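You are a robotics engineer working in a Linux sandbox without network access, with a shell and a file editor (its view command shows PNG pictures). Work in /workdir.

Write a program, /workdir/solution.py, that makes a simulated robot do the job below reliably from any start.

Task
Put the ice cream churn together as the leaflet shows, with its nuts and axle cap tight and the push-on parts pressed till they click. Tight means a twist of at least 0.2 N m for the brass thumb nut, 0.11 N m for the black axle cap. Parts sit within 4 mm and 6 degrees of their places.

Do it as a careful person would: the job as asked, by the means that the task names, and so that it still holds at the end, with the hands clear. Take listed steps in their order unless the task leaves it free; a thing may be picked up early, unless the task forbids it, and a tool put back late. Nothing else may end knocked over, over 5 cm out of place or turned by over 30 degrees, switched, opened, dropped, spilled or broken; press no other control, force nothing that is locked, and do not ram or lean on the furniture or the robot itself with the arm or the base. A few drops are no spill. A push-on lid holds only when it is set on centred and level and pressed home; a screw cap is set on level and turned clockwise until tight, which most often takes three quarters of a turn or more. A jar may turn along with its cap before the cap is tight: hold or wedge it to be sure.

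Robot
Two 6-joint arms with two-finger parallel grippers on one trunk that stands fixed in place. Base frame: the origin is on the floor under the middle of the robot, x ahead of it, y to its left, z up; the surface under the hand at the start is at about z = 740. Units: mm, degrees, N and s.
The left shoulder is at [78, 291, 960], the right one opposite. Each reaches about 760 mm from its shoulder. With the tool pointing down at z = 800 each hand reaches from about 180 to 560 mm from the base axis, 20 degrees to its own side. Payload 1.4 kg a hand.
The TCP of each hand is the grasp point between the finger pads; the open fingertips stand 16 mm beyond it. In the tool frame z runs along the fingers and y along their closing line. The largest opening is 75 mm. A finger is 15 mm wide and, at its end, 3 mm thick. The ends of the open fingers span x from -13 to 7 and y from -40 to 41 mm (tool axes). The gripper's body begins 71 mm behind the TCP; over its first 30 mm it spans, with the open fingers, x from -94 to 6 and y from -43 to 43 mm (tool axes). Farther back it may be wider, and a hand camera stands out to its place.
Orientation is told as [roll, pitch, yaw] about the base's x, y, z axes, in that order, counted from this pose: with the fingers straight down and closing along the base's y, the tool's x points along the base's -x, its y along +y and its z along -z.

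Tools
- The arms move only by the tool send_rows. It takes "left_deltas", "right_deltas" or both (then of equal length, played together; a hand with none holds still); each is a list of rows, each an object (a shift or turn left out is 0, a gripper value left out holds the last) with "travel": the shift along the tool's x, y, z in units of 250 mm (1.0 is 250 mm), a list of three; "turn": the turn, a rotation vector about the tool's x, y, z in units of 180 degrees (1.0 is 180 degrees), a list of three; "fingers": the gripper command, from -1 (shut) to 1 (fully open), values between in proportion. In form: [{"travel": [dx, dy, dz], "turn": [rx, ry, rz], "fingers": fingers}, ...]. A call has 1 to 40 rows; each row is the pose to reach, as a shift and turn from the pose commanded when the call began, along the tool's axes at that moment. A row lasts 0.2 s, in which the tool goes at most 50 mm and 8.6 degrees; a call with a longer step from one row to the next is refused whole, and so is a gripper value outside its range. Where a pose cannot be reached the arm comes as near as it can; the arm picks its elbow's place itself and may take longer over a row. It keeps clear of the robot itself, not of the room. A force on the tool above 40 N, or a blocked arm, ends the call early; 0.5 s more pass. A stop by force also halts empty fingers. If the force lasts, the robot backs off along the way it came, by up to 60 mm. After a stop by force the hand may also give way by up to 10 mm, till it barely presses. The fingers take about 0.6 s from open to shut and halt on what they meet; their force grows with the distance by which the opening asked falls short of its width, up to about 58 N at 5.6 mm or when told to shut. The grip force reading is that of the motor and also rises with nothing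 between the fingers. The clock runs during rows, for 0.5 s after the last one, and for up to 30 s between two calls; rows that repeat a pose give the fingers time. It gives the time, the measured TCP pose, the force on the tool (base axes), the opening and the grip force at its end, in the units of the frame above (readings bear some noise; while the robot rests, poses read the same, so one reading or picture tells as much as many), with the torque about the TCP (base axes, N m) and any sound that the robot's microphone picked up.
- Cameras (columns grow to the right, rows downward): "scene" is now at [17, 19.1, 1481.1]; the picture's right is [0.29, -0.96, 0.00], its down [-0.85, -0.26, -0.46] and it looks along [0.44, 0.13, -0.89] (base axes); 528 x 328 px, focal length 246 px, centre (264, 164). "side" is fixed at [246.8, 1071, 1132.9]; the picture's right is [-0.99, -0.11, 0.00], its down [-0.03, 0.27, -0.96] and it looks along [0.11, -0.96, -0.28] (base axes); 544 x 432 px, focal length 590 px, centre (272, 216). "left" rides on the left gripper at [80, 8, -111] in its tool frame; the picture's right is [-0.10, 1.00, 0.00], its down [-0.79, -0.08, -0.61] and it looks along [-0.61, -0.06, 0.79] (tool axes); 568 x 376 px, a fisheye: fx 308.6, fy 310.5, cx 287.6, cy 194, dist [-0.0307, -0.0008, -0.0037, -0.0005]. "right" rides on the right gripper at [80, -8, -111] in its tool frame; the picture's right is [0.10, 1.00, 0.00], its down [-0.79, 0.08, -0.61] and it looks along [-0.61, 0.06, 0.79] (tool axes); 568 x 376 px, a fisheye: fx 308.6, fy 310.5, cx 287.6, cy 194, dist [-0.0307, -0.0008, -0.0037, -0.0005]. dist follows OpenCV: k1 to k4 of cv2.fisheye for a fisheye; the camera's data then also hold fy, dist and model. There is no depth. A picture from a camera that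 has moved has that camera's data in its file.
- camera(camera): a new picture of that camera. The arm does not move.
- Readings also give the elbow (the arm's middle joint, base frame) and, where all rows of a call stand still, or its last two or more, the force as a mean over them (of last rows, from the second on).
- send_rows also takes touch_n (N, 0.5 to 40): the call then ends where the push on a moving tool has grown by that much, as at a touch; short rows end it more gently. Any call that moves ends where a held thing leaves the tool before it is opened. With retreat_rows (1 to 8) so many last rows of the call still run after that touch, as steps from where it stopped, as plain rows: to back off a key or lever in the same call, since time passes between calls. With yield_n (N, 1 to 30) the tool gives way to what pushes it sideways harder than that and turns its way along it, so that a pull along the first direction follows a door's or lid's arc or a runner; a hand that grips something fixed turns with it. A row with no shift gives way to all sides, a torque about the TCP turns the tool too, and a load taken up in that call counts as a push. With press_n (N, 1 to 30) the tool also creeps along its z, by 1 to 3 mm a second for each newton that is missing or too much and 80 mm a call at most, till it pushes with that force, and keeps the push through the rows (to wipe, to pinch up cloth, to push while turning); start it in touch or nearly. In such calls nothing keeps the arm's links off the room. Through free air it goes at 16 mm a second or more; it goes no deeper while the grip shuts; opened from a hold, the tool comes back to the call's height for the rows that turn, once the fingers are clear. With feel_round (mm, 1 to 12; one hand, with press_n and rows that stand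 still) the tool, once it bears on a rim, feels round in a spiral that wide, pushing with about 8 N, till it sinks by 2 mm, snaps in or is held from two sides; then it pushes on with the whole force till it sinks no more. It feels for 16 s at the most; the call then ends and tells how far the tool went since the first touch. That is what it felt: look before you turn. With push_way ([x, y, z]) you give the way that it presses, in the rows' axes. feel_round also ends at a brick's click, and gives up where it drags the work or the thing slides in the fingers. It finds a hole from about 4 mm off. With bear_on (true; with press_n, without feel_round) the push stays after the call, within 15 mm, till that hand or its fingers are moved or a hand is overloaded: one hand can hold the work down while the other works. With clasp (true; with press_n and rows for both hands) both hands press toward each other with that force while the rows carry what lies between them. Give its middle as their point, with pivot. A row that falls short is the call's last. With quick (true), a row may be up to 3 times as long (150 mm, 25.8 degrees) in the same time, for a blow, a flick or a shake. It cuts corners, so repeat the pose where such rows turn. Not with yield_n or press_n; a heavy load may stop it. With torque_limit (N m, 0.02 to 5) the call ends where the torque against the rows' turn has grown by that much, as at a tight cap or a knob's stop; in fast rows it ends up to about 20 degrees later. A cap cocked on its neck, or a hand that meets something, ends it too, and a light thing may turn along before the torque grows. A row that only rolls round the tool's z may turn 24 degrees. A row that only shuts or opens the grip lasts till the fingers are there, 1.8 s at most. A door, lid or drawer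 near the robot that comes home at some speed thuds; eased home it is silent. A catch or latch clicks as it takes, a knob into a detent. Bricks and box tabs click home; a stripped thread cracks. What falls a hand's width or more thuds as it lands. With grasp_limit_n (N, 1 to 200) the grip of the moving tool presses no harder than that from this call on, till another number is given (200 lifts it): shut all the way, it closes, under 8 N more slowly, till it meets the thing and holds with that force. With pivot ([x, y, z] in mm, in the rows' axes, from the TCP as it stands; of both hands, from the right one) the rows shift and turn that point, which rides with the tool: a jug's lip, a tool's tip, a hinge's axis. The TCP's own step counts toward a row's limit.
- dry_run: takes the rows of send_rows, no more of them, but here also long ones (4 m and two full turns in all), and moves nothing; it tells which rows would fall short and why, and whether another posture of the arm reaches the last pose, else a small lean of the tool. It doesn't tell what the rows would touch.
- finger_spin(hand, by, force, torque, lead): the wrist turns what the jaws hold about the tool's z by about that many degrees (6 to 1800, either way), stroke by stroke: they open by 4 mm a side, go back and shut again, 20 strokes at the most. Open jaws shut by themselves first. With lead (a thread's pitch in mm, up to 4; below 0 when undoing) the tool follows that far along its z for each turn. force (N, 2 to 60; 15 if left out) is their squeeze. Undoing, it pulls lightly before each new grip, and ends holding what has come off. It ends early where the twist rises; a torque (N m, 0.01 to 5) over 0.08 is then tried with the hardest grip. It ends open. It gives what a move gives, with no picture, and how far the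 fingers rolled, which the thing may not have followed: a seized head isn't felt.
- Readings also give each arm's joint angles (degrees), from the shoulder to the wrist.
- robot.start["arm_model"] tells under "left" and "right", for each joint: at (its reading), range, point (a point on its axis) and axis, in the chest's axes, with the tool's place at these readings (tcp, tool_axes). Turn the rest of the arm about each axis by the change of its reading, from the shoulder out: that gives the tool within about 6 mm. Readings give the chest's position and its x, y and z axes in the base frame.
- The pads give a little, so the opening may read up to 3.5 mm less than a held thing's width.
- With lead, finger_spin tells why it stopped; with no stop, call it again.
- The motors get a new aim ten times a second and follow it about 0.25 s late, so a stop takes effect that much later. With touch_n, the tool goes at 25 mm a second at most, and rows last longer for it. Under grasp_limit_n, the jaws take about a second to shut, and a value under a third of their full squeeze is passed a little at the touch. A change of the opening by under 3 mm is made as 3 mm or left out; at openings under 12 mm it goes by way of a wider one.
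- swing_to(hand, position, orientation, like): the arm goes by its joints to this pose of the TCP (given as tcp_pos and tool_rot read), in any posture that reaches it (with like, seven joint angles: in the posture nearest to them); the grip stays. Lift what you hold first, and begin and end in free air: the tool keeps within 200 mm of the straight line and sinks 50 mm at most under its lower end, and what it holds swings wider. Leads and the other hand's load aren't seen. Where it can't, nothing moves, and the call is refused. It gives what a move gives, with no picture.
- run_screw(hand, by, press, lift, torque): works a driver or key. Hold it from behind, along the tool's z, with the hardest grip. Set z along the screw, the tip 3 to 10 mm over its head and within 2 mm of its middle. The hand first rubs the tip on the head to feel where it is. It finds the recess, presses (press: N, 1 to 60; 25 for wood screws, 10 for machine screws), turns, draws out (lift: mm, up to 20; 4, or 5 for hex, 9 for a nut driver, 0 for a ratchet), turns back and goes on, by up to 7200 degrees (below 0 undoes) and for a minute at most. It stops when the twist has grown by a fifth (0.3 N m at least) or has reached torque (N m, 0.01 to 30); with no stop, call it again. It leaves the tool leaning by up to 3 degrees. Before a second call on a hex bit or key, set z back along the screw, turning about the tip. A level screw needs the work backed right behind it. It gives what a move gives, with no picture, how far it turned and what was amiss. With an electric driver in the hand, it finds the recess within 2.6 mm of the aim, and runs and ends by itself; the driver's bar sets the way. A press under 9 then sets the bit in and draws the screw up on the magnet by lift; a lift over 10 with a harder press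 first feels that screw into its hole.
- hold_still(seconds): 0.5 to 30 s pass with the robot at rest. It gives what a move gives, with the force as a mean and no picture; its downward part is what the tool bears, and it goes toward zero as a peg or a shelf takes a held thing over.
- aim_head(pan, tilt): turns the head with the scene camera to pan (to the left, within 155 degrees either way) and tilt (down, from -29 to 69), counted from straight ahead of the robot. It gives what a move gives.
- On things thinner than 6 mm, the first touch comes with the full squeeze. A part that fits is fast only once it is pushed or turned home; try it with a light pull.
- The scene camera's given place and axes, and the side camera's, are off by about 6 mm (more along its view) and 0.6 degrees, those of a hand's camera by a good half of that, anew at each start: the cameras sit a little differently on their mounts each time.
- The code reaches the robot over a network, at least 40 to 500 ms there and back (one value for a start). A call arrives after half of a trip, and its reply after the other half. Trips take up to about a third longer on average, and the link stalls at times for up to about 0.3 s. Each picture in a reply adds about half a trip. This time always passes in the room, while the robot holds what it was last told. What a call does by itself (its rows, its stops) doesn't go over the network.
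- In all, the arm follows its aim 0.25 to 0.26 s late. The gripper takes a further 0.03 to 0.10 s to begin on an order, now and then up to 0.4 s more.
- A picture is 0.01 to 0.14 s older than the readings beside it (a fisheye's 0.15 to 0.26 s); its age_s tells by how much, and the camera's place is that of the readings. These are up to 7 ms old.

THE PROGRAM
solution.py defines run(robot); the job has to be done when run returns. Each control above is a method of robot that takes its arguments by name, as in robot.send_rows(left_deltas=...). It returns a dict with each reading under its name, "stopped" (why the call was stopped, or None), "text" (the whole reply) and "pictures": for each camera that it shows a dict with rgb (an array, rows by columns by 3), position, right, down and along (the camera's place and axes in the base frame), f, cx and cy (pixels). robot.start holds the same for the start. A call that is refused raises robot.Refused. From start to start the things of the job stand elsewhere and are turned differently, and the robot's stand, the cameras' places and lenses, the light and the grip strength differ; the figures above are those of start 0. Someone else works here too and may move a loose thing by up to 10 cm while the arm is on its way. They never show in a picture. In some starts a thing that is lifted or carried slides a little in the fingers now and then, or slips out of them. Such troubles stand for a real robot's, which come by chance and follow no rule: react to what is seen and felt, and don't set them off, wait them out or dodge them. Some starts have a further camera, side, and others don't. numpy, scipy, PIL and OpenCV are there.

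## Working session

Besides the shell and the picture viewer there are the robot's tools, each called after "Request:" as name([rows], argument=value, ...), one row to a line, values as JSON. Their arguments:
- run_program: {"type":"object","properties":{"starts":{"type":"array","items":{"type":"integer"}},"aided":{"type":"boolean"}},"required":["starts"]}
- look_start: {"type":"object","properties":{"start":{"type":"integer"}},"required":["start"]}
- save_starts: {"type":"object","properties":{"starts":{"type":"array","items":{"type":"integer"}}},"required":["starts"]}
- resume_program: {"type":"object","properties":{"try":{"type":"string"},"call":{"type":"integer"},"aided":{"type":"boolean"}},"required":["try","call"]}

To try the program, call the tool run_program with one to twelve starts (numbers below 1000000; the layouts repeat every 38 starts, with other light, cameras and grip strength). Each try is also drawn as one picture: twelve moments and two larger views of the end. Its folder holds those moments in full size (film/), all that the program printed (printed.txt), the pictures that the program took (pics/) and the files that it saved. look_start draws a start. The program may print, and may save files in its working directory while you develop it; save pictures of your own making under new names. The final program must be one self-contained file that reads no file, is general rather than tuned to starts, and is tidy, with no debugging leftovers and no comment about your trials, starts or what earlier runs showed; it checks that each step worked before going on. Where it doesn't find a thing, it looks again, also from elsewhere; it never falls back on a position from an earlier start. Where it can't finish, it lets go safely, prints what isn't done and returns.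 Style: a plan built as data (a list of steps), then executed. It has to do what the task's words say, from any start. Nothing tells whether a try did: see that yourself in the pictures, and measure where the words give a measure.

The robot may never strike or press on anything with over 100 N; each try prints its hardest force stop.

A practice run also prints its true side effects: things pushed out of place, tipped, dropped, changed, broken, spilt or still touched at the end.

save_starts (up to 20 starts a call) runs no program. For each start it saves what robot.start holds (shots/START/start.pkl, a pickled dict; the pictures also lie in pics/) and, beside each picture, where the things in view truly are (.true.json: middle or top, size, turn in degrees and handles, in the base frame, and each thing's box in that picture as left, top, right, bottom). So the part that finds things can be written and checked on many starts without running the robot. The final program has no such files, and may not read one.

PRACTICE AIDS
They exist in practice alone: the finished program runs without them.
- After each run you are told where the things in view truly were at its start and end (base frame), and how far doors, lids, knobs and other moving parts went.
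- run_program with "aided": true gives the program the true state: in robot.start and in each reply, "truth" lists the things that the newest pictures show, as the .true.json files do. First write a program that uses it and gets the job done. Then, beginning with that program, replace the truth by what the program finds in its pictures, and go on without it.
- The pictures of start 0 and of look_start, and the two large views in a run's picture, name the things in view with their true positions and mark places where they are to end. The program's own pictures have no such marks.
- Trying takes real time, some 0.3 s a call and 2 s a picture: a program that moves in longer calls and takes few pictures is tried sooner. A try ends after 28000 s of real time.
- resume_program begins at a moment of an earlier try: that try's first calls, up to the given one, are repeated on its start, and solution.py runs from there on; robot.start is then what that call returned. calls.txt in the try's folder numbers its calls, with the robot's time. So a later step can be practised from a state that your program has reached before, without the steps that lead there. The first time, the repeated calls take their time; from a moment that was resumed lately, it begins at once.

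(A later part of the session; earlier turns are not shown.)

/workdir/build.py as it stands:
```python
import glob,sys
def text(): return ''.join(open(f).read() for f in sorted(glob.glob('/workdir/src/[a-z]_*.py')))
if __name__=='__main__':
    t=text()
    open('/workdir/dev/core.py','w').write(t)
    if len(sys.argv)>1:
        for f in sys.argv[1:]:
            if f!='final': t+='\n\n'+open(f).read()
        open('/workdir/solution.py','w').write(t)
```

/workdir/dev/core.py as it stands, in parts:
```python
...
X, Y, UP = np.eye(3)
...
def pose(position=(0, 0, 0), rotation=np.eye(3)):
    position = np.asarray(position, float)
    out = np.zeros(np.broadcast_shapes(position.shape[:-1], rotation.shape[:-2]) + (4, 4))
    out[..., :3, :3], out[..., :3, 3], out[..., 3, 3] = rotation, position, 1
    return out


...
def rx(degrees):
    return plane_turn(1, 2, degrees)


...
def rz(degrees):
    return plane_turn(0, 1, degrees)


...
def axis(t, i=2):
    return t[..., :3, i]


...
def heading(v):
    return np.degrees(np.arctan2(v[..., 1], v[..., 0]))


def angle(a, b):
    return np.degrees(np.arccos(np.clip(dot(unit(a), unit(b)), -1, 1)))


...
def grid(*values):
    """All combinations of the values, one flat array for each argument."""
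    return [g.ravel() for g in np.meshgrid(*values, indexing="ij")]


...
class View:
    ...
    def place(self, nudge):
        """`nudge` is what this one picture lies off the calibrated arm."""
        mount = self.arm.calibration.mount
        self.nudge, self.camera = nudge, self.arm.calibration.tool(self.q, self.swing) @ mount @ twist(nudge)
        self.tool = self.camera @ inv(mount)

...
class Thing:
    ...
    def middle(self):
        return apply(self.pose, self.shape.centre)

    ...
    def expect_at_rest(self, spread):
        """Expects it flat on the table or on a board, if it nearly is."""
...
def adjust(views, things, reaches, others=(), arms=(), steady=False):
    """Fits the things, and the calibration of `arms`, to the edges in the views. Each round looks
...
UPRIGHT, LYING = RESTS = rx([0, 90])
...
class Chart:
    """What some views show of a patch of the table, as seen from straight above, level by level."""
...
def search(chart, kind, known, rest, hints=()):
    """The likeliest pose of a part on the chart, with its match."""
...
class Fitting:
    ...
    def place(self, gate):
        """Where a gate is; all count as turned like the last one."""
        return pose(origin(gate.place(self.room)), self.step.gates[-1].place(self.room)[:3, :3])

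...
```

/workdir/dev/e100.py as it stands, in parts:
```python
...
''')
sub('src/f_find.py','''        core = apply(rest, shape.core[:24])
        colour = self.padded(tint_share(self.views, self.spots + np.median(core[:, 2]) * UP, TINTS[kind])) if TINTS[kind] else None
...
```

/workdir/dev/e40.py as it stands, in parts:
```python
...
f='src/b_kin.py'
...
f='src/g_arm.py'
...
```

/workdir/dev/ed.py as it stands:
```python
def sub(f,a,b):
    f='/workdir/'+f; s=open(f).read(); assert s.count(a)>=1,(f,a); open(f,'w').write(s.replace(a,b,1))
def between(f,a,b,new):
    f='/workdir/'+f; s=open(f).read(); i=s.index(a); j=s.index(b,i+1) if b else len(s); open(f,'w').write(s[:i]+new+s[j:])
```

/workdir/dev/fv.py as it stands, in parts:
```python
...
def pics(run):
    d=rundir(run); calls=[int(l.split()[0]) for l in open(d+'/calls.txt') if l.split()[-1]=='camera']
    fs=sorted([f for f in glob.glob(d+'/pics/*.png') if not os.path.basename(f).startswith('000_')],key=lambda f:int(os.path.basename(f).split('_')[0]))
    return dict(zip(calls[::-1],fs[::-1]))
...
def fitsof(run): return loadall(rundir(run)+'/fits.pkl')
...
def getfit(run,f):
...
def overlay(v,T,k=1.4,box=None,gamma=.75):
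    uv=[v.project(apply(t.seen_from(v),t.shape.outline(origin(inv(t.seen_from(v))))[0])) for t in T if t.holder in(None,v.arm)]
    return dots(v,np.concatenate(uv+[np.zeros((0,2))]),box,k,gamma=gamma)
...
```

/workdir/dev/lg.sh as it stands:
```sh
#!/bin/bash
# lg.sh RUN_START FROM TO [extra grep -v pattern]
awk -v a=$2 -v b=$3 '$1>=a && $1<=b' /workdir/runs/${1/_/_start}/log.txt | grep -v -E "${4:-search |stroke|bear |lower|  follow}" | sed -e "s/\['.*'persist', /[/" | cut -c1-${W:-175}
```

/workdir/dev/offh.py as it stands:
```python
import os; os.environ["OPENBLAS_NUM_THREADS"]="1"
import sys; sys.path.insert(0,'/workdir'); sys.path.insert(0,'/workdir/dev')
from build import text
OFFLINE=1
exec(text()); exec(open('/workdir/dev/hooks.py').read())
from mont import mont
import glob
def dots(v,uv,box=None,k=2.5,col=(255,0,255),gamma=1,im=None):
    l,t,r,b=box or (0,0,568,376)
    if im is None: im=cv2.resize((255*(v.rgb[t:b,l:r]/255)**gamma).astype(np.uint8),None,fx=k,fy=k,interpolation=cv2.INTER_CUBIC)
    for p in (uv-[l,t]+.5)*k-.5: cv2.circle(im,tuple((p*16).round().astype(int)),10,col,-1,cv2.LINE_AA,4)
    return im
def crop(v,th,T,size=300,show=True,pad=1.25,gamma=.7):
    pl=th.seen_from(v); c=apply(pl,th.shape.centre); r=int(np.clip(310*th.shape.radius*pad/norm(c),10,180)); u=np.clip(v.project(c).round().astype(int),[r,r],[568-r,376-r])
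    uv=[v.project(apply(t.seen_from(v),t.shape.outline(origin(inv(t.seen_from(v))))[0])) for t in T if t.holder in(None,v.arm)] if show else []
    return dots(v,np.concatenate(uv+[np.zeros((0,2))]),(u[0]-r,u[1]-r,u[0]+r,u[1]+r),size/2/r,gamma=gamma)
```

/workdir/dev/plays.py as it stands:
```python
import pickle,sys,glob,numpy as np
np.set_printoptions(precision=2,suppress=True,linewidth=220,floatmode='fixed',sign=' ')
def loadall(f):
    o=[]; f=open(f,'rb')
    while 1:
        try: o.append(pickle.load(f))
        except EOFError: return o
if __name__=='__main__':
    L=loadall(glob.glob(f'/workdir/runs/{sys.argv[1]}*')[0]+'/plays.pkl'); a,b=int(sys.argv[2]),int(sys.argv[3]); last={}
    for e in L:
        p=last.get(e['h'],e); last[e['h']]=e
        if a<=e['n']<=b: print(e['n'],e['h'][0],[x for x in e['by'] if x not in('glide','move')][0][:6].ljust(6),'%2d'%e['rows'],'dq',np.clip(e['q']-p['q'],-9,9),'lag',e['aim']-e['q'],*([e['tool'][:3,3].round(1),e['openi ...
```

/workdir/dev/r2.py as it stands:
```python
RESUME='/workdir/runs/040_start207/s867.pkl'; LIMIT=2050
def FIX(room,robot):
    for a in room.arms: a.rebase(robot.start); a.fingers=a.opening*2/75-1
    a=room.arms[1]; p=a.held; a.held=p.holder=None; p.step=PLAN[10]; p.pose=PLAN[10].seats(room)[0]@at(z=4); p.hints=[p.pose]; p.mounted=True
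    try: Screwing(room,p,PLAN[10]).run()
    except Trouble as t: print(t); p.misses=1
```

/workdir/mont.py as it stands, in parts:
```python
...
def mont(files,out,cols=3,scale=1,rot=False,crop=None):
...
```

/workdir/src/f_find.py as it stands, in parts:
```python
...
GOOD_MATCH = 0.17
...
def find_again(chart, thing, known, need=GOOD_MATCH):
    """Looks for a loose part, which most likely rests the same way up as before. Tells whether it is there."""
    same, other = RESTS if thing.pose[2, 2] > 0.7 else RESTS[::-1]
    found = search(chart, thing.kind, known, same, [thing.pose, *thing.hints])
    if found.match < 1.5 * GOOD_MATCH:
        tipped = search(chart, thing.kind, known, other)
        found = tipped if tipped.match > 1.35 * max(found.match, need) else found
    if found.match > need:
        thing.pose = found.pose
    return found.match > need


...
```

```bash
cd /workdir && cat dev/fv.py && cat dev/t67.py && W=200 dev/lg.sh 041_201 0 270 'stroke|bear |lower' && ls runs/041_start201 runs/041_start201/pics | head -60
```

```text
"""python3 dev/fv.py RUN call [call...] : whole-picture overlays of the last fit that used that view"""
from offh import *
from plays import loadall
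import json
from PIL import Image
class A: drift=np.eye(4)
def rundir(r): return glob.glob(f'/workdir/runs/{r}*')[0] if '_' not in r else f'/workdir/runs/{r.replace("_","_start")}'
@cache
def pics(run):
    d=rundir(run); calls=[int(l.split()[0]) for l in open(d+'/calls.txt') if l.split()[-1]=='camera']
    fs=sorted([f for f in glob.glob(d+'/pics/*.png') if not os.path.basename(f).startswith('000_')],key=lambda f:int(os.path.basename(f).split('_')[0]))
    return dict(zip(calls[::-1],fs[::-1]))
@cache
def fitsof(run): return loadall(rundir(run)+'/fits.pkl')
def picture(run,n):
    f=pics(run)[n]; p=json.load(open(f[:-4]+'.json')); p['rgb']=np.array(Image.open(f).convert('RGB')); return p
def getfit(run,f):
    arms={}; V=[]
    for v in f['views']:
        if v['n'] not in pics(run): continue
        a=arms.setdefault(v['h'],A()); a.name=v['h']; a.side=SIDES[a.name]; a.calibration=Calibration(a.side,*v['cal']); a.q=v['q']; a.swing=v['swing']; a.opening=v['opening']
        w=View(a,picture(run,v['n'])); w.place(v['nudge']); w.truth=v['truth']; w.n=v['n']; V.append(w)
    T=[]
    for t in f['things']:
        th=Thing(t['kind'],t['pose']); th.holder=t['holder'] and arms.get(t['holder'],A()); th.fit=t['fit']; th.match=t['match']; th.farther=t.get('farther',0); th.expect(*t['prior']); T.append(th)
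    return V,T
def lastfit(run,n,by=None): return [f for f in fitsof(run) if f['views'][-1]['n']==n and by in (None,f['by'])][-1]
def overlay(v,T,k=1.4,box=None,gamma=.75):
    uv=[v.project(apply(t.seen_from(v),t.shape.outline(origin(inv(t.seen_from(v))))[0])) for t in T if t.holder in(None,v.arm)]
    return dots(v,np.concatenate(uv+[np.zeros((0,2))]),box,k,gamma=gamma)
if __name__=='__main__':
    ims=[]
    for a in sys.argv[1:]:
        if '_' in a: run=a; continue
        V,T=getfit(run,lastfit(run,int(a))); v=V[-1]
        T2=[t for t in T if t.fit or t.holder]
        print(a,[(t.kind,round(t.match,2),t.visible(v,T).shape[1]) for t in T2])
        ims.append(overlay(v,T2))
    mont(ims,'/workdir/v/a.png',2)
from t63 import *
import collections
def off(view,part):
    tries=at(*grid(np.arange(-10,10.1,.5),np.arange(-10,10.1,.5)))@part.pose
    s=edge_score([view],part.kind,tries); d=norm(origin(tries-part.pose))
    return d[s.argmax()],edge_score([view],part.kind,at(*grid(range(-2,3),range(-2,3)))@part.pose).max(),1
R=collections.defaultdict(list)
for d in sorted(glob.glob('/workdir/runs/03[678]_*')):
    run=d.split('/')[-1].replace('start','')
    for l in open(d+'/log.txt'):
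        if ' screw ' in l:
            n=int(l.split()[0]); f=[f for f in fitsof(run) if f['views'][-1]['n']>n and f['by']=='lock_on'][:2]
            f=max(f,key=lambda f:sum(t['match'] for t in f['things'] if t['fit']))
            try: V,T=getfit(run,f)
            except Exception as e: continue
            if not V: continue
            part=min([t for t in T if t.kind in('nut','cap')],key=lambda t:norm(t.middle-origin(V[0].tool)))
            R[part.kind].append((*off(V[0],part),run))
    fitsof.cache_clear()
for k,v in R.items(): print(k,len(v),[(round(a,1),round(float(b),2),round(float(c),2),r) for a,b,c,r in sorted(v,key=lambda x:x[1]/x[2])[:5]],max(x[0] for x in v))
room=restore('/workdir/runs/040_start207/s867.pkl',None); arm=room.arms[0]; step=PLAN[10]; part=room.arms[1].held; part.holder=None; room.shift_churn(at(-1,-1))
part.pose=step.seats(room)[0]@at(z=4); setview(arm,'/workdir/runs/039_start207/pics/943_left.png',37.6); v=View(arm,arm.picture()); arm.look=lambda:v; align(room,arm,step); print(off(v,part))
 232   432  recover
 234   436 !! trouble the bridge sits badly in the fingers ['recover', 'free_hands', 'set_aside', 'put_down', 'easiest']
 234   436 !! trouble the bridge sits badly in the fingers ['recover', 'free_hands', 'set_aside', 'put_down', 'easiest']
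 241   448  release bridge (340.5 365.1 773.5 y100 t0.5 m0.50) T(343 366 778 y99 t0)
 251   463  churn 0.49 pail (407.4 38.0 814.9 y31 t0.1 m0.61) T(409 38 815 y31 t0)
 251   463 == 0 bridge cpu 2
 251   463  plan left cost 2.3 hold (10, 0, 8.5) tilt 0 direct
 257   474    search bridge 0.19 [334. 365. 776.] 
 257   474    search bridge 0.14 [347. 368. 771.] lying
 257   474  inspect bridge (333.3 364.8 776.6 y99 t5.9 m0.25) T(334 364 777 y100 t22)
 257   474  plan left cost 2.3 hold (10, 0, 8.5) tilt 15 direct
 264   491  hold bridge (334.1 364.9 775.3 y99 t6.2 m0.24) T(335 364 777 y100 t23) lock 0.29 off [ 0.73 -0.05 -0.59] 52.2
 266   493  picked [-2.   0.5 -2.5 -1.5 -1.9  0.1] far -2.1 m 0.29
 266   493 == fit bridge cpu 3
 269   500     follow [-0.2  0.4  4.6 -0.7  0.3  0. ] m 0.29
 269   500  approach bridge (409.0 38.2 917.6 y-148 t1.6 m0.29) T(409 32 924 y-149 t16) drift [-0.2  0.1  0.5 -0.1  0.   0. ] q [ 38.  34.  74.  64. 100.  69.]
runs/041_start201:
calls.txt
film
film.png
fits.pkl
log.txt
pics
plays.pkl
printed.txt
s251.pkl
s266.pkl
s421.pkl
solution.py

runs/041_start201/pics:
281_left.json
281_left.png
283_left.json
283_left.png
285_left.json
285_left.png
287_left.json
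287_left.png
289_left.json
289_left.png
291_left.json
291_left.png
296_left.json
296_left.png
300_left.json
300_left.png
304_left.json
304_left.png
314_left.json
314_left.png
322_left.json
322_left.png
333_left.json
333_left.png
344_left.json
344_left.png
354_left.json
354_left.png
364_left.json
364_left.png
375_left.json
375_left.png
385_left.json
385_left.png
396_left.json
396_left.png
406_left.json
406_left.png
417_left.json
417_left.png
427_left.json
427_left.png
438_left.json
438_left.png
447_left.json
```

```bash
cd /workdir && python3 build.py >/dev/null; cd dev && cat > t70.py <<'E'
from fv import *
import core
run='041_201'
F=[f for f in fitsof(run) if f['views'][-1]['n']==257]
print([(f['by'],len(f['views'])) for f in F])
V,T=getfit(run,F[-1])
for v in V: v.place(np.zeros(6))
b=[t for t in T if t.kind=='bridge'][0]; others=[t for t in T if t is not b]
ch=Chart(V,b.middle-170,b.middle+170)
def show(t): print(t.middle.round(1),round(heading(axis(t.pose,0))),round(angle(axis(t.pose),UP),1),round(t.match,2))
show(search(ch,'bridge',others,UPRIGHT,[]))
for r in (-22,22,-30,30,-15,15):
    show(search(ch,'bridge',others,rx(r),[]))
E
python3 t70.py; python3 fv.py 041_201 257 255
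```

```text
[('inspect', 3)]
[ 365.70  322.50  766.10] 29 1.8 0.08
[ 377.00  340.90  776.90] 36 20.6 0.08
[ 388.90  345.30  780.00] -146 4.8 0.06
[ 361.40  328.70  770.50] 33 19.4 0.05
[ 393.60  348.20  772.60] -149 18.2 0.05
[ 398.60  342.70  774.40] -149 3.7 0.07
[ 395.40  343.40  772.70] -150 5.1 0.06
257 [('bridge', 0.25, 365)]Traceback (most recent call last):
  File "/workdir/dev/fv.py", line 35, in <module>
    V,T=getfit(run,lastfit(run,int(a))); v=V[-1]
                   ~~~~~~~^^^^^^^^^^^^
  File "/workdir/dev/fv.py", line 27, in lastfit
    def lastfit(run,n,by=None): return [f for f in fitsof(run) if f['views'][-1]['n']==n and by in (None,f['by'])][-1]
                                       ~~~~~~~~~~~~~~~~~~~~~~~~~~~~~~~~~~~~~~~~~~~~~~~~~~~~~~~~~~~~~~~~~~~~~~~~~~~^^^^
IndexError: list index out of range
```

View /workdir/v/a.png

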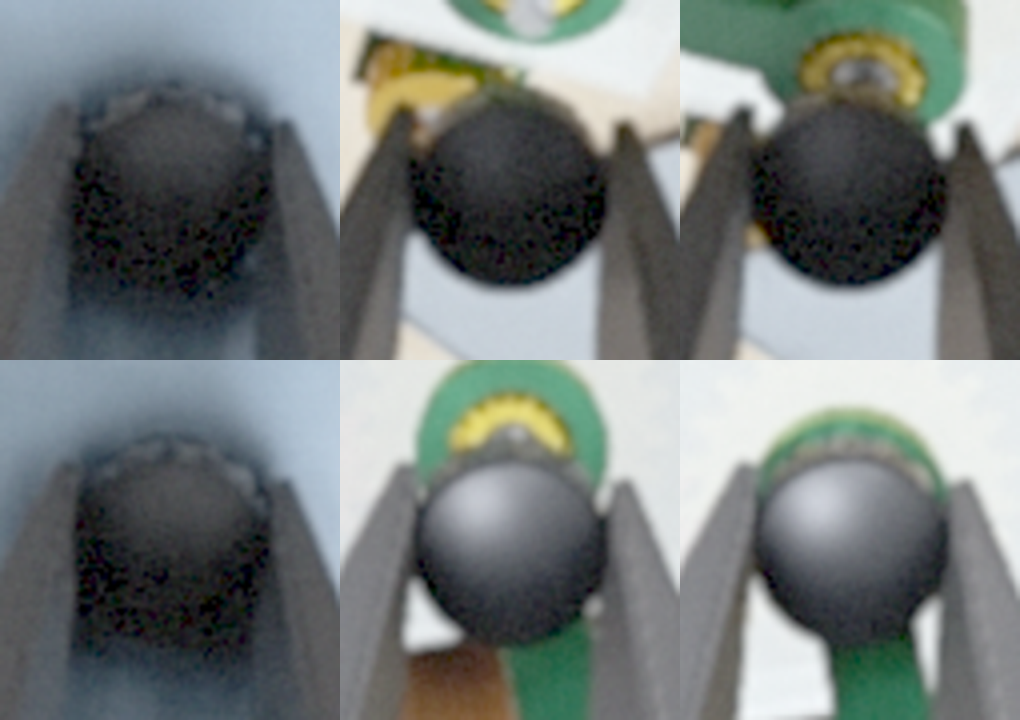

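```bash
cd /workdir/dev && python3 fv.py 041_201 257 264; awk '$1>=222 && $1<=270' ../runs/041_start201/calls.txt | tr '\n' ';'; ls ../runs/041_start201/pics/*.png | wc -l; awk '$1>224 && $NF=="camera"' ../runs/041_start201/calls.txt | wc -l; python3 -c "
from fv import *
P=pics('041_201'); print({k:v.split('/')[-1] for k,v in P.items() if k<270})"
```

```text
257 [('bridge', 0.25, 365)]
222 428.2 s send_rows;223 429.1 s swing_to;224 429.9 s swing_to;225 430.8 s swing_to;226 431.7 s swing_to;227 434.6 s send_rows;228 436.5 s send_rows;229 438.2 s send_rows;230 439.9 s send_rows;231 441.4 s send_rows;232 442.9 s send_rows;233 444.4 s send_rows;234 446.1 s send_rows;235 447.9 s send_rows;236 449.0 s send_rows;237 450.7 s send_rows;238 452.8 s send_rows;239 454.3 s send_rows;240 457.4 s send_rows;241 457.6 s camera;242 460.2 s send_rows;243 460.4 s camera;244 462.9 s send_rows;245 463.1 s camera;246 467.6 s send_rows;247 467.8 s camera;248 470.1 s send_rows;249 470.3 s camera;250 473.9 s send_rows;251 474.1 s camera;252 475.9 s send_rows;253 480.6 s send_rows;254 483.3 s send_rows;255 483.5 s camera;256 485.6 s send_rows;257 488.3 s send_rows;258 490.6 s send_rows;259 490.7 s camera;260 492.8 s send_rows;261 497.6 s send_rows;262 499.5 s send_rows;263 499.7 s camera;264 501.4 s send_rows;265 504.5 s send_rows;266 506.6 s send_rows;267 508.3 s send_rows;268 510.0 s send_rows;269 511.3 s send_rows;270 514.8 s send_rows;27
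27
{263: '304_left.png', 259: '300_left.png', 255: '296_left.png', 251: '291_left.png', 249: '289_left.png', 247: '287_left.png', 245: '285_left.png', 243: '283_left.png', 241: '281_left.png'}Traceback (most recent call last):
  File "/workdir/dev/fv.py", line 35, in <module>
    V,T=getfit(run,lastfit(run,int(a))); v=V[-1]
                   ~~~~~~~^^^^^^^^^^^^
  File "/workdir/dev/fv.py", line 27, in lastfit
    def lastfit(run,n,by=None): return [f for f in fitsof(run) if f['views'][-1]['n']==n and by in (None,f['by'])][-1]
                                       ~~~~~~~~~~~~~~~~~~~~~~~~~~~~~~~~~~~~~~~~~~~~~~~~~~~~~~~~~~~~~~~~~~~~~~~~~~~^^^^
IndexError: list index out of range
```

View /workdir/v/a.png

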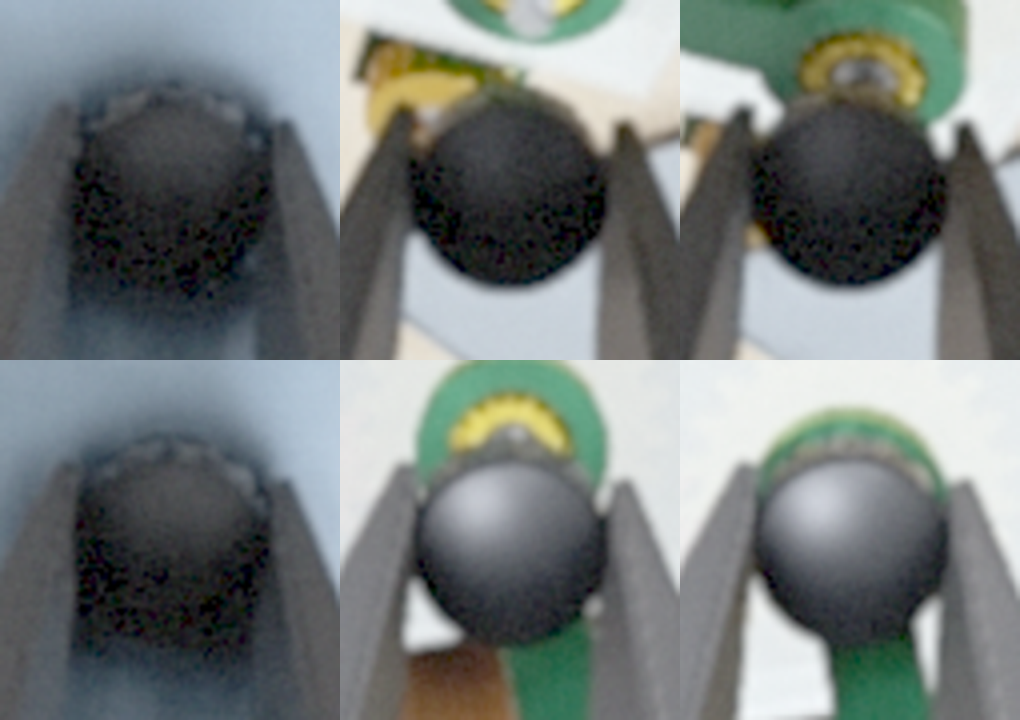

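```bash
cd /workdir/dev && cat > t70.py <<'E'
import fv
from fv import *
import core
run='041_201'
P={k+6:v for k,v in pics(run).items()}; fv.pics=lambda r:P
F=[f for f in fitsof(run) if f['views'][-1]['n']==257]
V,T=getfit(run,F[-1])
for v in V: v.place(np.zeros(6))
b=[t for t in T if t.kind=='bridge'][0]; others=[t for t in T if t is not b]
ch=Chart(V,b.middle-170,b.middle+170)
def show(t): print(t.middle.round(1),round(heading(axis(t.pose,0))),round(angle(axis(t.pose),UP),1),round(t.match,2)); return t
if __name__=='__main__':
    R=[show(search(ch,'bridge',others,rx(r),[])) for r in (0,-22,22,-30,30,-15,15)]
    best=max(R,key=lambda t:t.match)
    mont([overlay(v,[best]) for v in V]+[overlay(V[-1],[b])],'/workdir/v/a.png',2)
E
python3 t70.py
```

```text
[ 334.30  365.70  776.90] 99 6.1 0.21
[ 331.30  364.80  778.30] 100 21.7 0.42
[ 334.30  365.50  776.90] 100 7.4 0.21
[ 331.30  364.70  778.30] 100 21.7 0.42
[ 332.10  380.20  776.10] 100 1.8 0.16
[ 333.10  365.40  778.30] 100 10.3 0.24
[ 331.40  364.90  778.20] -80 21.5 0.27
```

View /workdir/v/a.png

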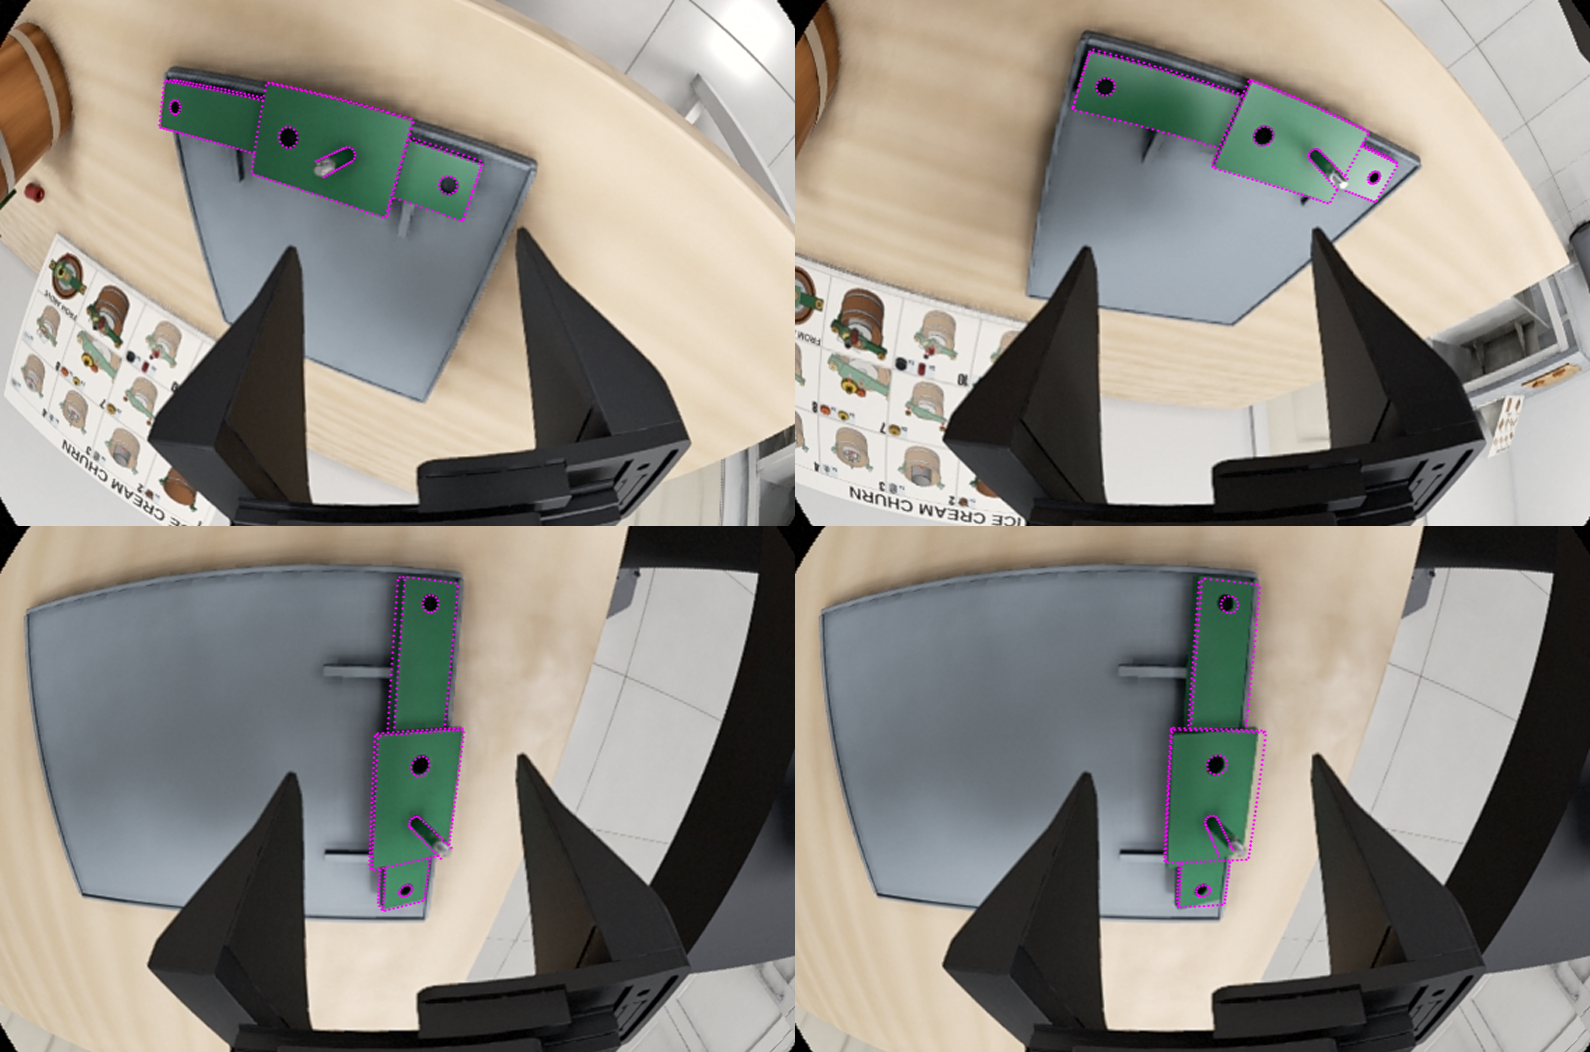

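```bash
cd /workdir/dev && cat > e103.py <<'E'
from ed import *
sub('src/f_find.py','''    """Looks for a loose part, which most likely rests the same way up as before. Tells whether it is there."""''',
'''    """Looks for a loose part, which most likely rests the same way up as before, but may have tipped over or
    lean on something. Tells whether it is there."""''')
sub('src/f_find.py','''    if found.match < 1.5 * GOOD_MATCH:
        tipped = search(chart, thing.kind, known, other)
''','''    if found.match < 2 * GOOD_MATCH:
        way, lean = grid(range(0, 360, 45), (20, 40))
        leaning = found.pose @ pose(thing.shape.centre) @ rz(way) @ rx(lean) @ rz(-way) @ pose(-thing.shape.centre)
        tipped = search(chart, thing.kind, known, other, leaning)
''')
E
python3 e103.py; cd ..; python3 build.py; cd dev; cat > t71.py <<'E'
import fv,time
from fv import *
op=fv.pics
for run,n,off,kind in ('041_201',257,6,'bridge'),('042_207',976,None,'cap'),('042_207',913,None,'cap'):
    P0=op(run)
    if off is None:
        ns={v['n'] for f in fitsof(run) for v in f['views']}
        off=max(range(-30,30),key=lambda o:len(ns&{k+o for k in P0})); print('off',off)
    P={k+off:v for k,v in P0.items()}; fv.pics=lambda r:P
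    F=[f for f in fitsof(run) if f['views'][-1]['n']==n]
    if not F: continue
    V,T=getfit(run,F[-1])
    for v in V: v.place(np.zeros(6))
    b=[t for t in T if t.kind==kind][0]; others=[t for t in T if t is not b]
    ch=Chart(V,b.middle-b.shape.radius-70,b.middle+b.shape.radius+70)
    t0=time.time(); r=find_again(ch,b,others); t=b
    print(r,t.middle.round(1),round(heading(axis(t.pose,0))),round(angle(axis(t.pose),UP),1),time.time()-t0)
    b.expect_at_rest(1); adjust(V,[b],(2,1.5,1.5),T); print(t.middle.round(1),round(angle(axis(t.pose),UP),1),b.match)
E
python3 t71.py
```

```text
True [ 331.40  364.80  778.00] 100 22.5 1.0463759899139404
[ 331.40  364.80  778.00] 21.9 0.553404429187177
off -10
True [ 419.00   42.10  923.30] -146 41.6 0.9184961318969727
[ 418.90   42.10  923.30] 42.3 0.4620505838066504
off -10
```

```bash
cd /workdir && sed -i 's/LIMIT=2050/LIMIT=2400/' dev/r2.py && cat dev/r1.py && python3 build.py dev/hooks.py dev/main.py dev/r2.py
```

```text
RESUME='/workdir/runs/040_start201/s230.pkl'; LIMIT=800
def FIX(room,robot):
    for a in room.arms: a.rebase(robot.start)
    p=room.arms[0].held; p.misses=1; p.home=at(343.4,366.2,780.6)@rz(100)@pose(-p.shape.centre)
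```

Request:
resume_program(try="039_start207", call=877, aided=true)

```text
start 207: the program ran to its end; ended at 2206 s after 213 calls; force stops 0; side effects: none; picture: runs/043_start207/film.png
truly, at the start (base frame, mm): wooden churn pail middle [500.0, 61.0, 815.0], turned -142.0 degrees; cream can middle [619.0, 439.0, 798.0], turned -91.0 degrees; white dasher middle [618.0, 319.0, 817.0], turned -91.0 degrees; can lid middle [520.0, 381.0, 759.0], turned -91.0 degrees; green gear bridge middle [394.0, 455.0, 778.0], turned -111.0 degrees; large yellow gear middle [452.0, -150.0, 762.0], turned -91.0 degrees; brass thumb nut middle [385.0, -154.0, 755.0], turned 180.0 degrees; brass thumb nut middle [368.0, -254.0, 755.0], turned 154.0 degrees; small orange gear middle [378.0, -300.0, 753.0], turned -150.0 degrees; clear gear cover middle [454.0, -249.0, 757.0], turned -91.0 degrees; green crank middle [532.0, -173.0, 760.0], turned -1.0 degrees; black axle cap middle [510.0, -302.0, 756.0], turned 92.0 degrees; red crank grip middle [594.0, -301.0, 760.0], turned -36.0 degrees; blue gear board middle [476.0, -218.0, 745.0], turned -91.0 degrees; grey can board middle [528.0, 380.0, 747.0], turned -91.0 degrees
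truly, at the end (base frame, mm): wooden churn pail middle [394.0, 29.0, 815.0], turned -144.0 degrees; cream can middle [393.0, 29.0, 800.0], turned -126.0 degrees; can lid middle [392.0, 29.0, 855.0], turned -138.0 degrees; green gear bridge middle [393.0, 28.0, 895.0], turned 36.0 degrees; large yellow gear middle [423.0, 50.0, 896.0], turned -126.0 degrees; brass thumb nut middle [322.0, -25.0, 885.0], turned 161.0 degrees; brass thumb nut middle [467.0, 82.0, 885.0], turned -118.0 degrees; small orange gear middle [392.0, 29.0, 887.0], turned -122.0 degrees; clear gear cover middle [411.0, 41.0, 888.0], turned 36.0 degrees; green crank middle [439.0, 26.0, 910.0], turned 34.0 degrees; black axle cap middle [422.0, 50.0, 919.0], turned 58.0 degrees; red crank grip middle [457.0, -1.0, 927.0], turned -54.0 degrees; grey can board middle [528.0, 380.0, 747.0], turned -91.0 degrees; blue gear board middle [476.0, -218.0, 745.0], turned -91.0 degrees
the cap is not on its peg
The churn is put together.
```

```bash
cd /workdir && dev/lg.sh 043_207 0 2000
```

```text
 869  1765  screw left 46 15.0
 872  1771 !! trouble the cap is not on its peg ['_run_code', '<module>', 'run', 'Room_', 'FIX', 'run', 'check_start']
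 872  1771  recover
 872  1771  release None
 883  1792  churn 0.37 pail (394.9 28.6 815.5 y37 t0.1 m0.52) T(395 28 815 y-143 t0)
 883  1792 == 0 cap cpu 2
 883  1792  plan left cost 2.6 hold (0, 0, 8) tilt 15 direct
 907  1841  inspect cap (419.2 41.8 923.9 y-144 t38.7 m0.47) T(418 42 923 y43 t42)
 907  1841  plan left cost 3.6 hold (0, 0, 8) tilt 20 direct
 917  1865  hold cap (419.1 41.8 923.7 y-145 t39.0 m0.47) T(418 42 923 y43 t42) lock 0.38 off [ 2.62 -0.07 -0.07] 23.1
 919  1868  picked [ 2.1  0.1 -0.4 -1.2  1.2  0.7] far -0.4 m 0.37
 919  1868 == fit cap cpu 8
 921  1872  approach cap (424.4 51.7 938.4 y-129 t1.8 m0.47) T(423 51 937 y58 t2) drift [-0.   0.1 -0.   0.  -0.  -0.1] q [34. 29. 75. 56. 88. -7.]
 931  1892   poke aim [5.8 1.6 0. ] got [ 6.2 -0.9  0.3  0.1] tilt 2.0 m 0.45/0.46 T(428 53 927 y58 t1)
 942  1914   poke aim [-0.1  0.1  0. ] got [ 0.  -0.3 -4.6  0.3] tilt 1.0 m 0.19/0.46 T(422 50 923 y60 t0)
 942  1914  release cap (423.6 49.7 923.5 y-128 t1.0 m0.19) T(422 50 923 y60 t0)
 945  1920  screw left 46 15.0
1020  2076  release None
1030  2094  churn 0.37 pail (394.7 29.1 815.7 y36 t0.2 m0.50) T(394 29 815 y-144 t0) cap (423.3 50.0 919.8 y36 t0.1 m0.33) T(422 50 919 y58 t0)
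1030  2094 == 1 grip cpu 13
1030  2094  plan right cost 5.6 hold (0, 0, 20) tilt 35 direct
1038  2114  inspect grip (598.7 -302.3 757.8 y-127 t91.5 m0.45) T(596 -298 760 y47 t88)
1038  2114  plan right cost 6.6 hold (0, 0, 20) tilt 45 direct
1046  2132  hold grip (598.3 -302.4 758.7 y-127 t90.1 m0.44) T(597 -298 760 y47 t88) lock 0.40 off [ 1.77 -0.02 -0.37] 22.1
1048  2134  picked [ 2.9  0.1  0.5 -0.2 -4.4 -0.4] far -1.1 m 0.24
1048  2134 == fit grip cpu 15
1051  2141  approach grip (465.2 -3.0 955.5 y-175 t7.1 m0.49) T(465 -4 958 y-55 t6) drift [ 0.8  0.3  0.  -0.3  0.1  0.1] q [18. 54. 49. 79. 41. 86.]
1060  2161   poke aim [0.1 0.1 0. ] got [ 0.1 -0.6 -5.6  0.5] tilt 0.8 m 0.45/0.38 T(458 0 938 y-54 t2)
1064  2171       said ['heard: snap']
1064  2171  straighten T(439 26 910 y34 t2)
1069  2182  straightened grip (457.3 0.5 925.7 y-174 t0.3 m0.52) T(457 -1 927 y-54 t2)
1069  2182  release grip (457.3 0.5 925.7 y-174 t0.3 m0.52) T(457 -1 927 y-54 t2)
1079  2199  churn 0.33 pail (394.5 27.8 816.0 y36 t0.3 m0.50) T(394 29 815 y-144 t0) grip (457.4 -2.0 928.2 y-174 t0.0 m0.41) T(457 -1 927 y-54 t2)
1080  2205 END cpu 19
```

```bash
cd /workdir && python3 build.py dev/hooks.py dev/main.py dev/r1.py
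```

```text
(no output)
```

Request:
resume_program(try="039_start201", call=224, aided=true)

```text
start 201: the program ran to its end; ended at 832 s after 202 calls; force stops 0; side effects: none; picture: runs/044_start201/film.png
truly, at the start (base frame, mm): wooden churn pail middle [409.0, 38.0, 815.0], turned 31.0 degrees; cream can middle [545.0, 472.0, 798.0], turned -80.0 degrees; white dasher middle [530.0, 227.0, 809.0], turned -87.0 degrees; can lid middle [459.0, 396.0, 759.0], turned -80.0 degrees; green gear bridge middle [346.0, 366.0, 780.0], turned 100.0 degrees; large yellow gear middle [398.0, -158.0, 762.0], turned -89.0 degrees; brass thumb nut middle [471.0, -329.0, 755.0], turned -20.0 degrees; brass thumb nut middle [291.0, -213.0, 755.0], turned 90.0 degrees; small orange gear middle [344.0, -322.0, 753.0], turned -111.0 degrees; clear gear cover middle [402.0, -257.0, 757.0], turned -89.0 degrees; green crank middle [478.0, -179.0, 760.0], turned 1.0 degrees; black axle cap middle [332.0, -265.0, 756.0], turned -163.0 degrees; red crank grip middle [613.0, -56.0, 751.0], turned 12.0 degrees; blue gear board middle [424.0, -226.0, 745.0], turned -89.0 degrees; grey can board middle [467.0, 398.0, 747.0], turned -80.0 degrees
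truly, at the end (base frame, mm): wooden churn pail middle [409.0, 38.0, 815.0], turned 31.0 degrees; cream can middle [410.0, 38.0, 800.0], turned -86.0 degrees; white dasher middle [410.0, 37.0, 823.0], turned -119.0 degrees; can lid middle [410.0, 37.0, 855.0], turned -153.0 degrees; green gear bridge middle [408.0, 38.0, 895.0], turned -149.0 degrees; large yellow gear middle [398.0, -158.0, 762.0], turned -89.0 degrees; brass thumb nut middle [486.0, 84.0, 887.0], turned 128.0 degrees; brass thumb nut middle [291.0, -213.0, 755.0], turned 90.0 degrees; small orange gear middle [344.0, -322.0, 753.0], turned -111.0 degrees; clear gear cover middle [402.0, -257.0, 757.0], turned -89.0 degrees; green crank middle [478.0, -179.0, 760.0], turned 1.0 degrees; black axle cap middle [332.0, -265.0, 756.0], turned -163.0 degrees; red crank grip middle [613.0, -56.0, 751.0], turned 12.0 degrees; churn leaflet middle [808.0, 164.0, 873.0], turned -92.0 degrees; blue gear board middle [424.0, -226.0, 745.0], turned -89.0 degrees; grey can board middle [467.0, 398.0, 747.0], turned -80.0 degrees
out
    Screwing(room, part, step).run()
    ~~~~~~~~~~~~~~~~~~~~~~~~~~~~~~^^
  File "solution.py", line 2359, in g
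    r=f(*a,**k)
  File "solution.py", line 2124, in run
    view = align(room, arm, self.step)
  File "solution.py", line 1922, in align
    view, firm = arm.look(), [thing for thing in room.churn if thing.kind in kinds]
                 ~~~~~~~~^^
  File "solution.py", line 2358, in g
    if before: before(*a,**k)
               ~~~~~~^^^^^^^^
  File "solution.py", line 2400, in _cap
    if _S['robot'].t>LIMIT or _S.get('troubles',0)>MAXT: raise SystemExit('dev limit')
                                                         ^^^^^^^^^^^^^^^^^^^^^^^^^^^^^
SystemExit: dev limit
```

```bash
cd /workdir && dev/lg.sh 044_201 0 2000
```

```text
 232   432  recover
 234   436 !! trouble the bridge sits badly in the fingers ['recover', 'free_hands', 'set_aside', 'put_down', 'easiest']
 234   436 !! trouble the bridge sits badly in the fingers ['recover', 'free_hands', 'set_aside', 'put_down', 'easiest']
 241   448  release bridge (341.5 365.1 773.6 y100 t0.2 m0.50) T(344 366 778 y99 t0)
 251   463  churn 0.49 pail (407.3 37.8 814.8 y31 t0.2 m0.63) T(409 38 815 y31 t0)
 251   463 == 0 bridge cpu 2
 251   463  plan left cost 2.2 hold (10, 0, 8.5) tilt 0 direct
 257   474  inspect bridge (334.2 364.8 777.7 y100 t8.6 m0.29) T(335 364 778 y99 t21)
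 257   474  plan left cost 2.4 hold (10, 0, 8.5) tilt 15 direct
 265   494  hold bridge (334.6 364.7 777.5 y100 t9.6 m0.27) T(335 364 778 y99 t21) lock 0.24 off [-0.15  0.62 -0.48] 53.1
 267   496  picked [-0.4  0.4 -0.6 -6.2 -0.7  1.8] far -0.2 m 0.36
 267   496 == fit bridge cpu 4
 270   503  approach bridge (403.9 35.5 923.1 y-149 t5.4 m0.58) T(405 35 923 y-149 t6) drift [ 0.2  0.1  0.6 -0.1 -0.   0. ] q [38. 28. 83. 56. 99. 69.]
 279   524   poke aim [ 0.1 -0.2 -0.1] got [-0.9  1.1 -7.1 -0.2] tilt 1.3 m 0.58/0.56 T(408 38 908 y-149 t1)
 286   538  release bridge (406.2 38.0 894.5 y-149 t0.1 m0.54) T(407 38 895 y-149 t0)
 296   555  churn 0.55 pail (407.4 38.1 814.9 y31 t0.2 m0.61) T(409 38 815 y31 t0) bridge (406.1 38.4 894.8 y-149 t0.2 m0.58) T(407 38 895 y-149 t0)
 296   555 == 1 nut cpu 6
 296   555  plan right cost 6.1 hold (0, 0, 13) tilt 35 direct
 303   569  inspect nut (471.0 -329.6 757.8 y-3 t2.0 m0.51) T(471 -329 755 y-20 t0)
 303   569  plan right cost 6.1 hold (0, 0, 13) tilt 35 direct
 312   588  hold nut (470.9 -329.5 757.8 y-3 t1.2 m0.54) T(471 -329 756 y-20 t0) lock 0.48 off [0.7  0.42 0.72] 25.3
 314   591  picked [ 0.4 -0.   0.5 -0.6 -0.6  0.7] far 0.4 m 0.52
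 314   591 == fit nut cpu 7
 316   595  approach nut (480.5 86.9 909.2 y-13 t0.3 m0.55) T(481 85 909 y-29 t1) drift [-1.   1.7  1.4 -0.1 -0.2 -0.3] q [42. 50. 51. 46. 89. -6.]
 326   618   poke aim [-1.6  5.8  0. ] got [-0.9  5.4 -1.2  0.1] tilt 0.2 m 0.48/0.54 T(482 87 898 y-30 t1)
 337   644   poke aim [-0.  -0.1  0. ] got [ 0.8 -2.1 -1.1 -0.2] tilt 0.6 m 0.53/0.51 T(487 82 898 y-30 t1)
 348   666   poke aim [0.6 0.3 0. ] got [ 0.9  0.7 -5.9  0.3] tilt 0.6 m 0.45/0.49 T(486 84 893 y-29 t0)
 348   666  release nut (484.8 86.0 893.1 y-13 t0.6 m0.45) T(486 84 893 y-29 t0)
 351   671  screw left 56 10.0
 432   832 Traceback (most recent call last):
 432   832 END cpu 10
```

```bash
cd /workdir && dev/lg.sh 044_201 255 260 zzz; cd dev; sed -i "s/for run,n,off,kind in .*/for run,n,off,kind in ('044_201',257,None,'bridge'),('041_201',257,6,'bridge'),('042_207',976,None,'cap'):/" t71.py; python3 t71.py
```

```text
 257   474    search bridge 0.23 [335. 365. 777.] 
 257   474    search bridge 0.31 [334. 364. 776.] lying
 257   474  inspect bridge (334.2 364.8 777.7 y100 t8.6 m0.29) T(335 364 778 y99 t21)
 257   474  plan left cost 2.4 hold (10, 0, 8.5) tilt 15 direct
off 6
True [ 332.90  364.60  778.60] 100 14.8 1.2112963199615479
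[ 332.20  364.50  778.90] 19.2 0.45591507382515584
True [ 331.40  364.80  778.00] 100 22.5 1.1285862922668457
[ 331.40  364.80  778.00] 21.9 0.553404429187177
off -10
True [ 419.00   42.10  923.30] -146 41.6 0.9864451885223389
[ 418.90   42.10  923.30] 42.3 0.4620505838066504
```

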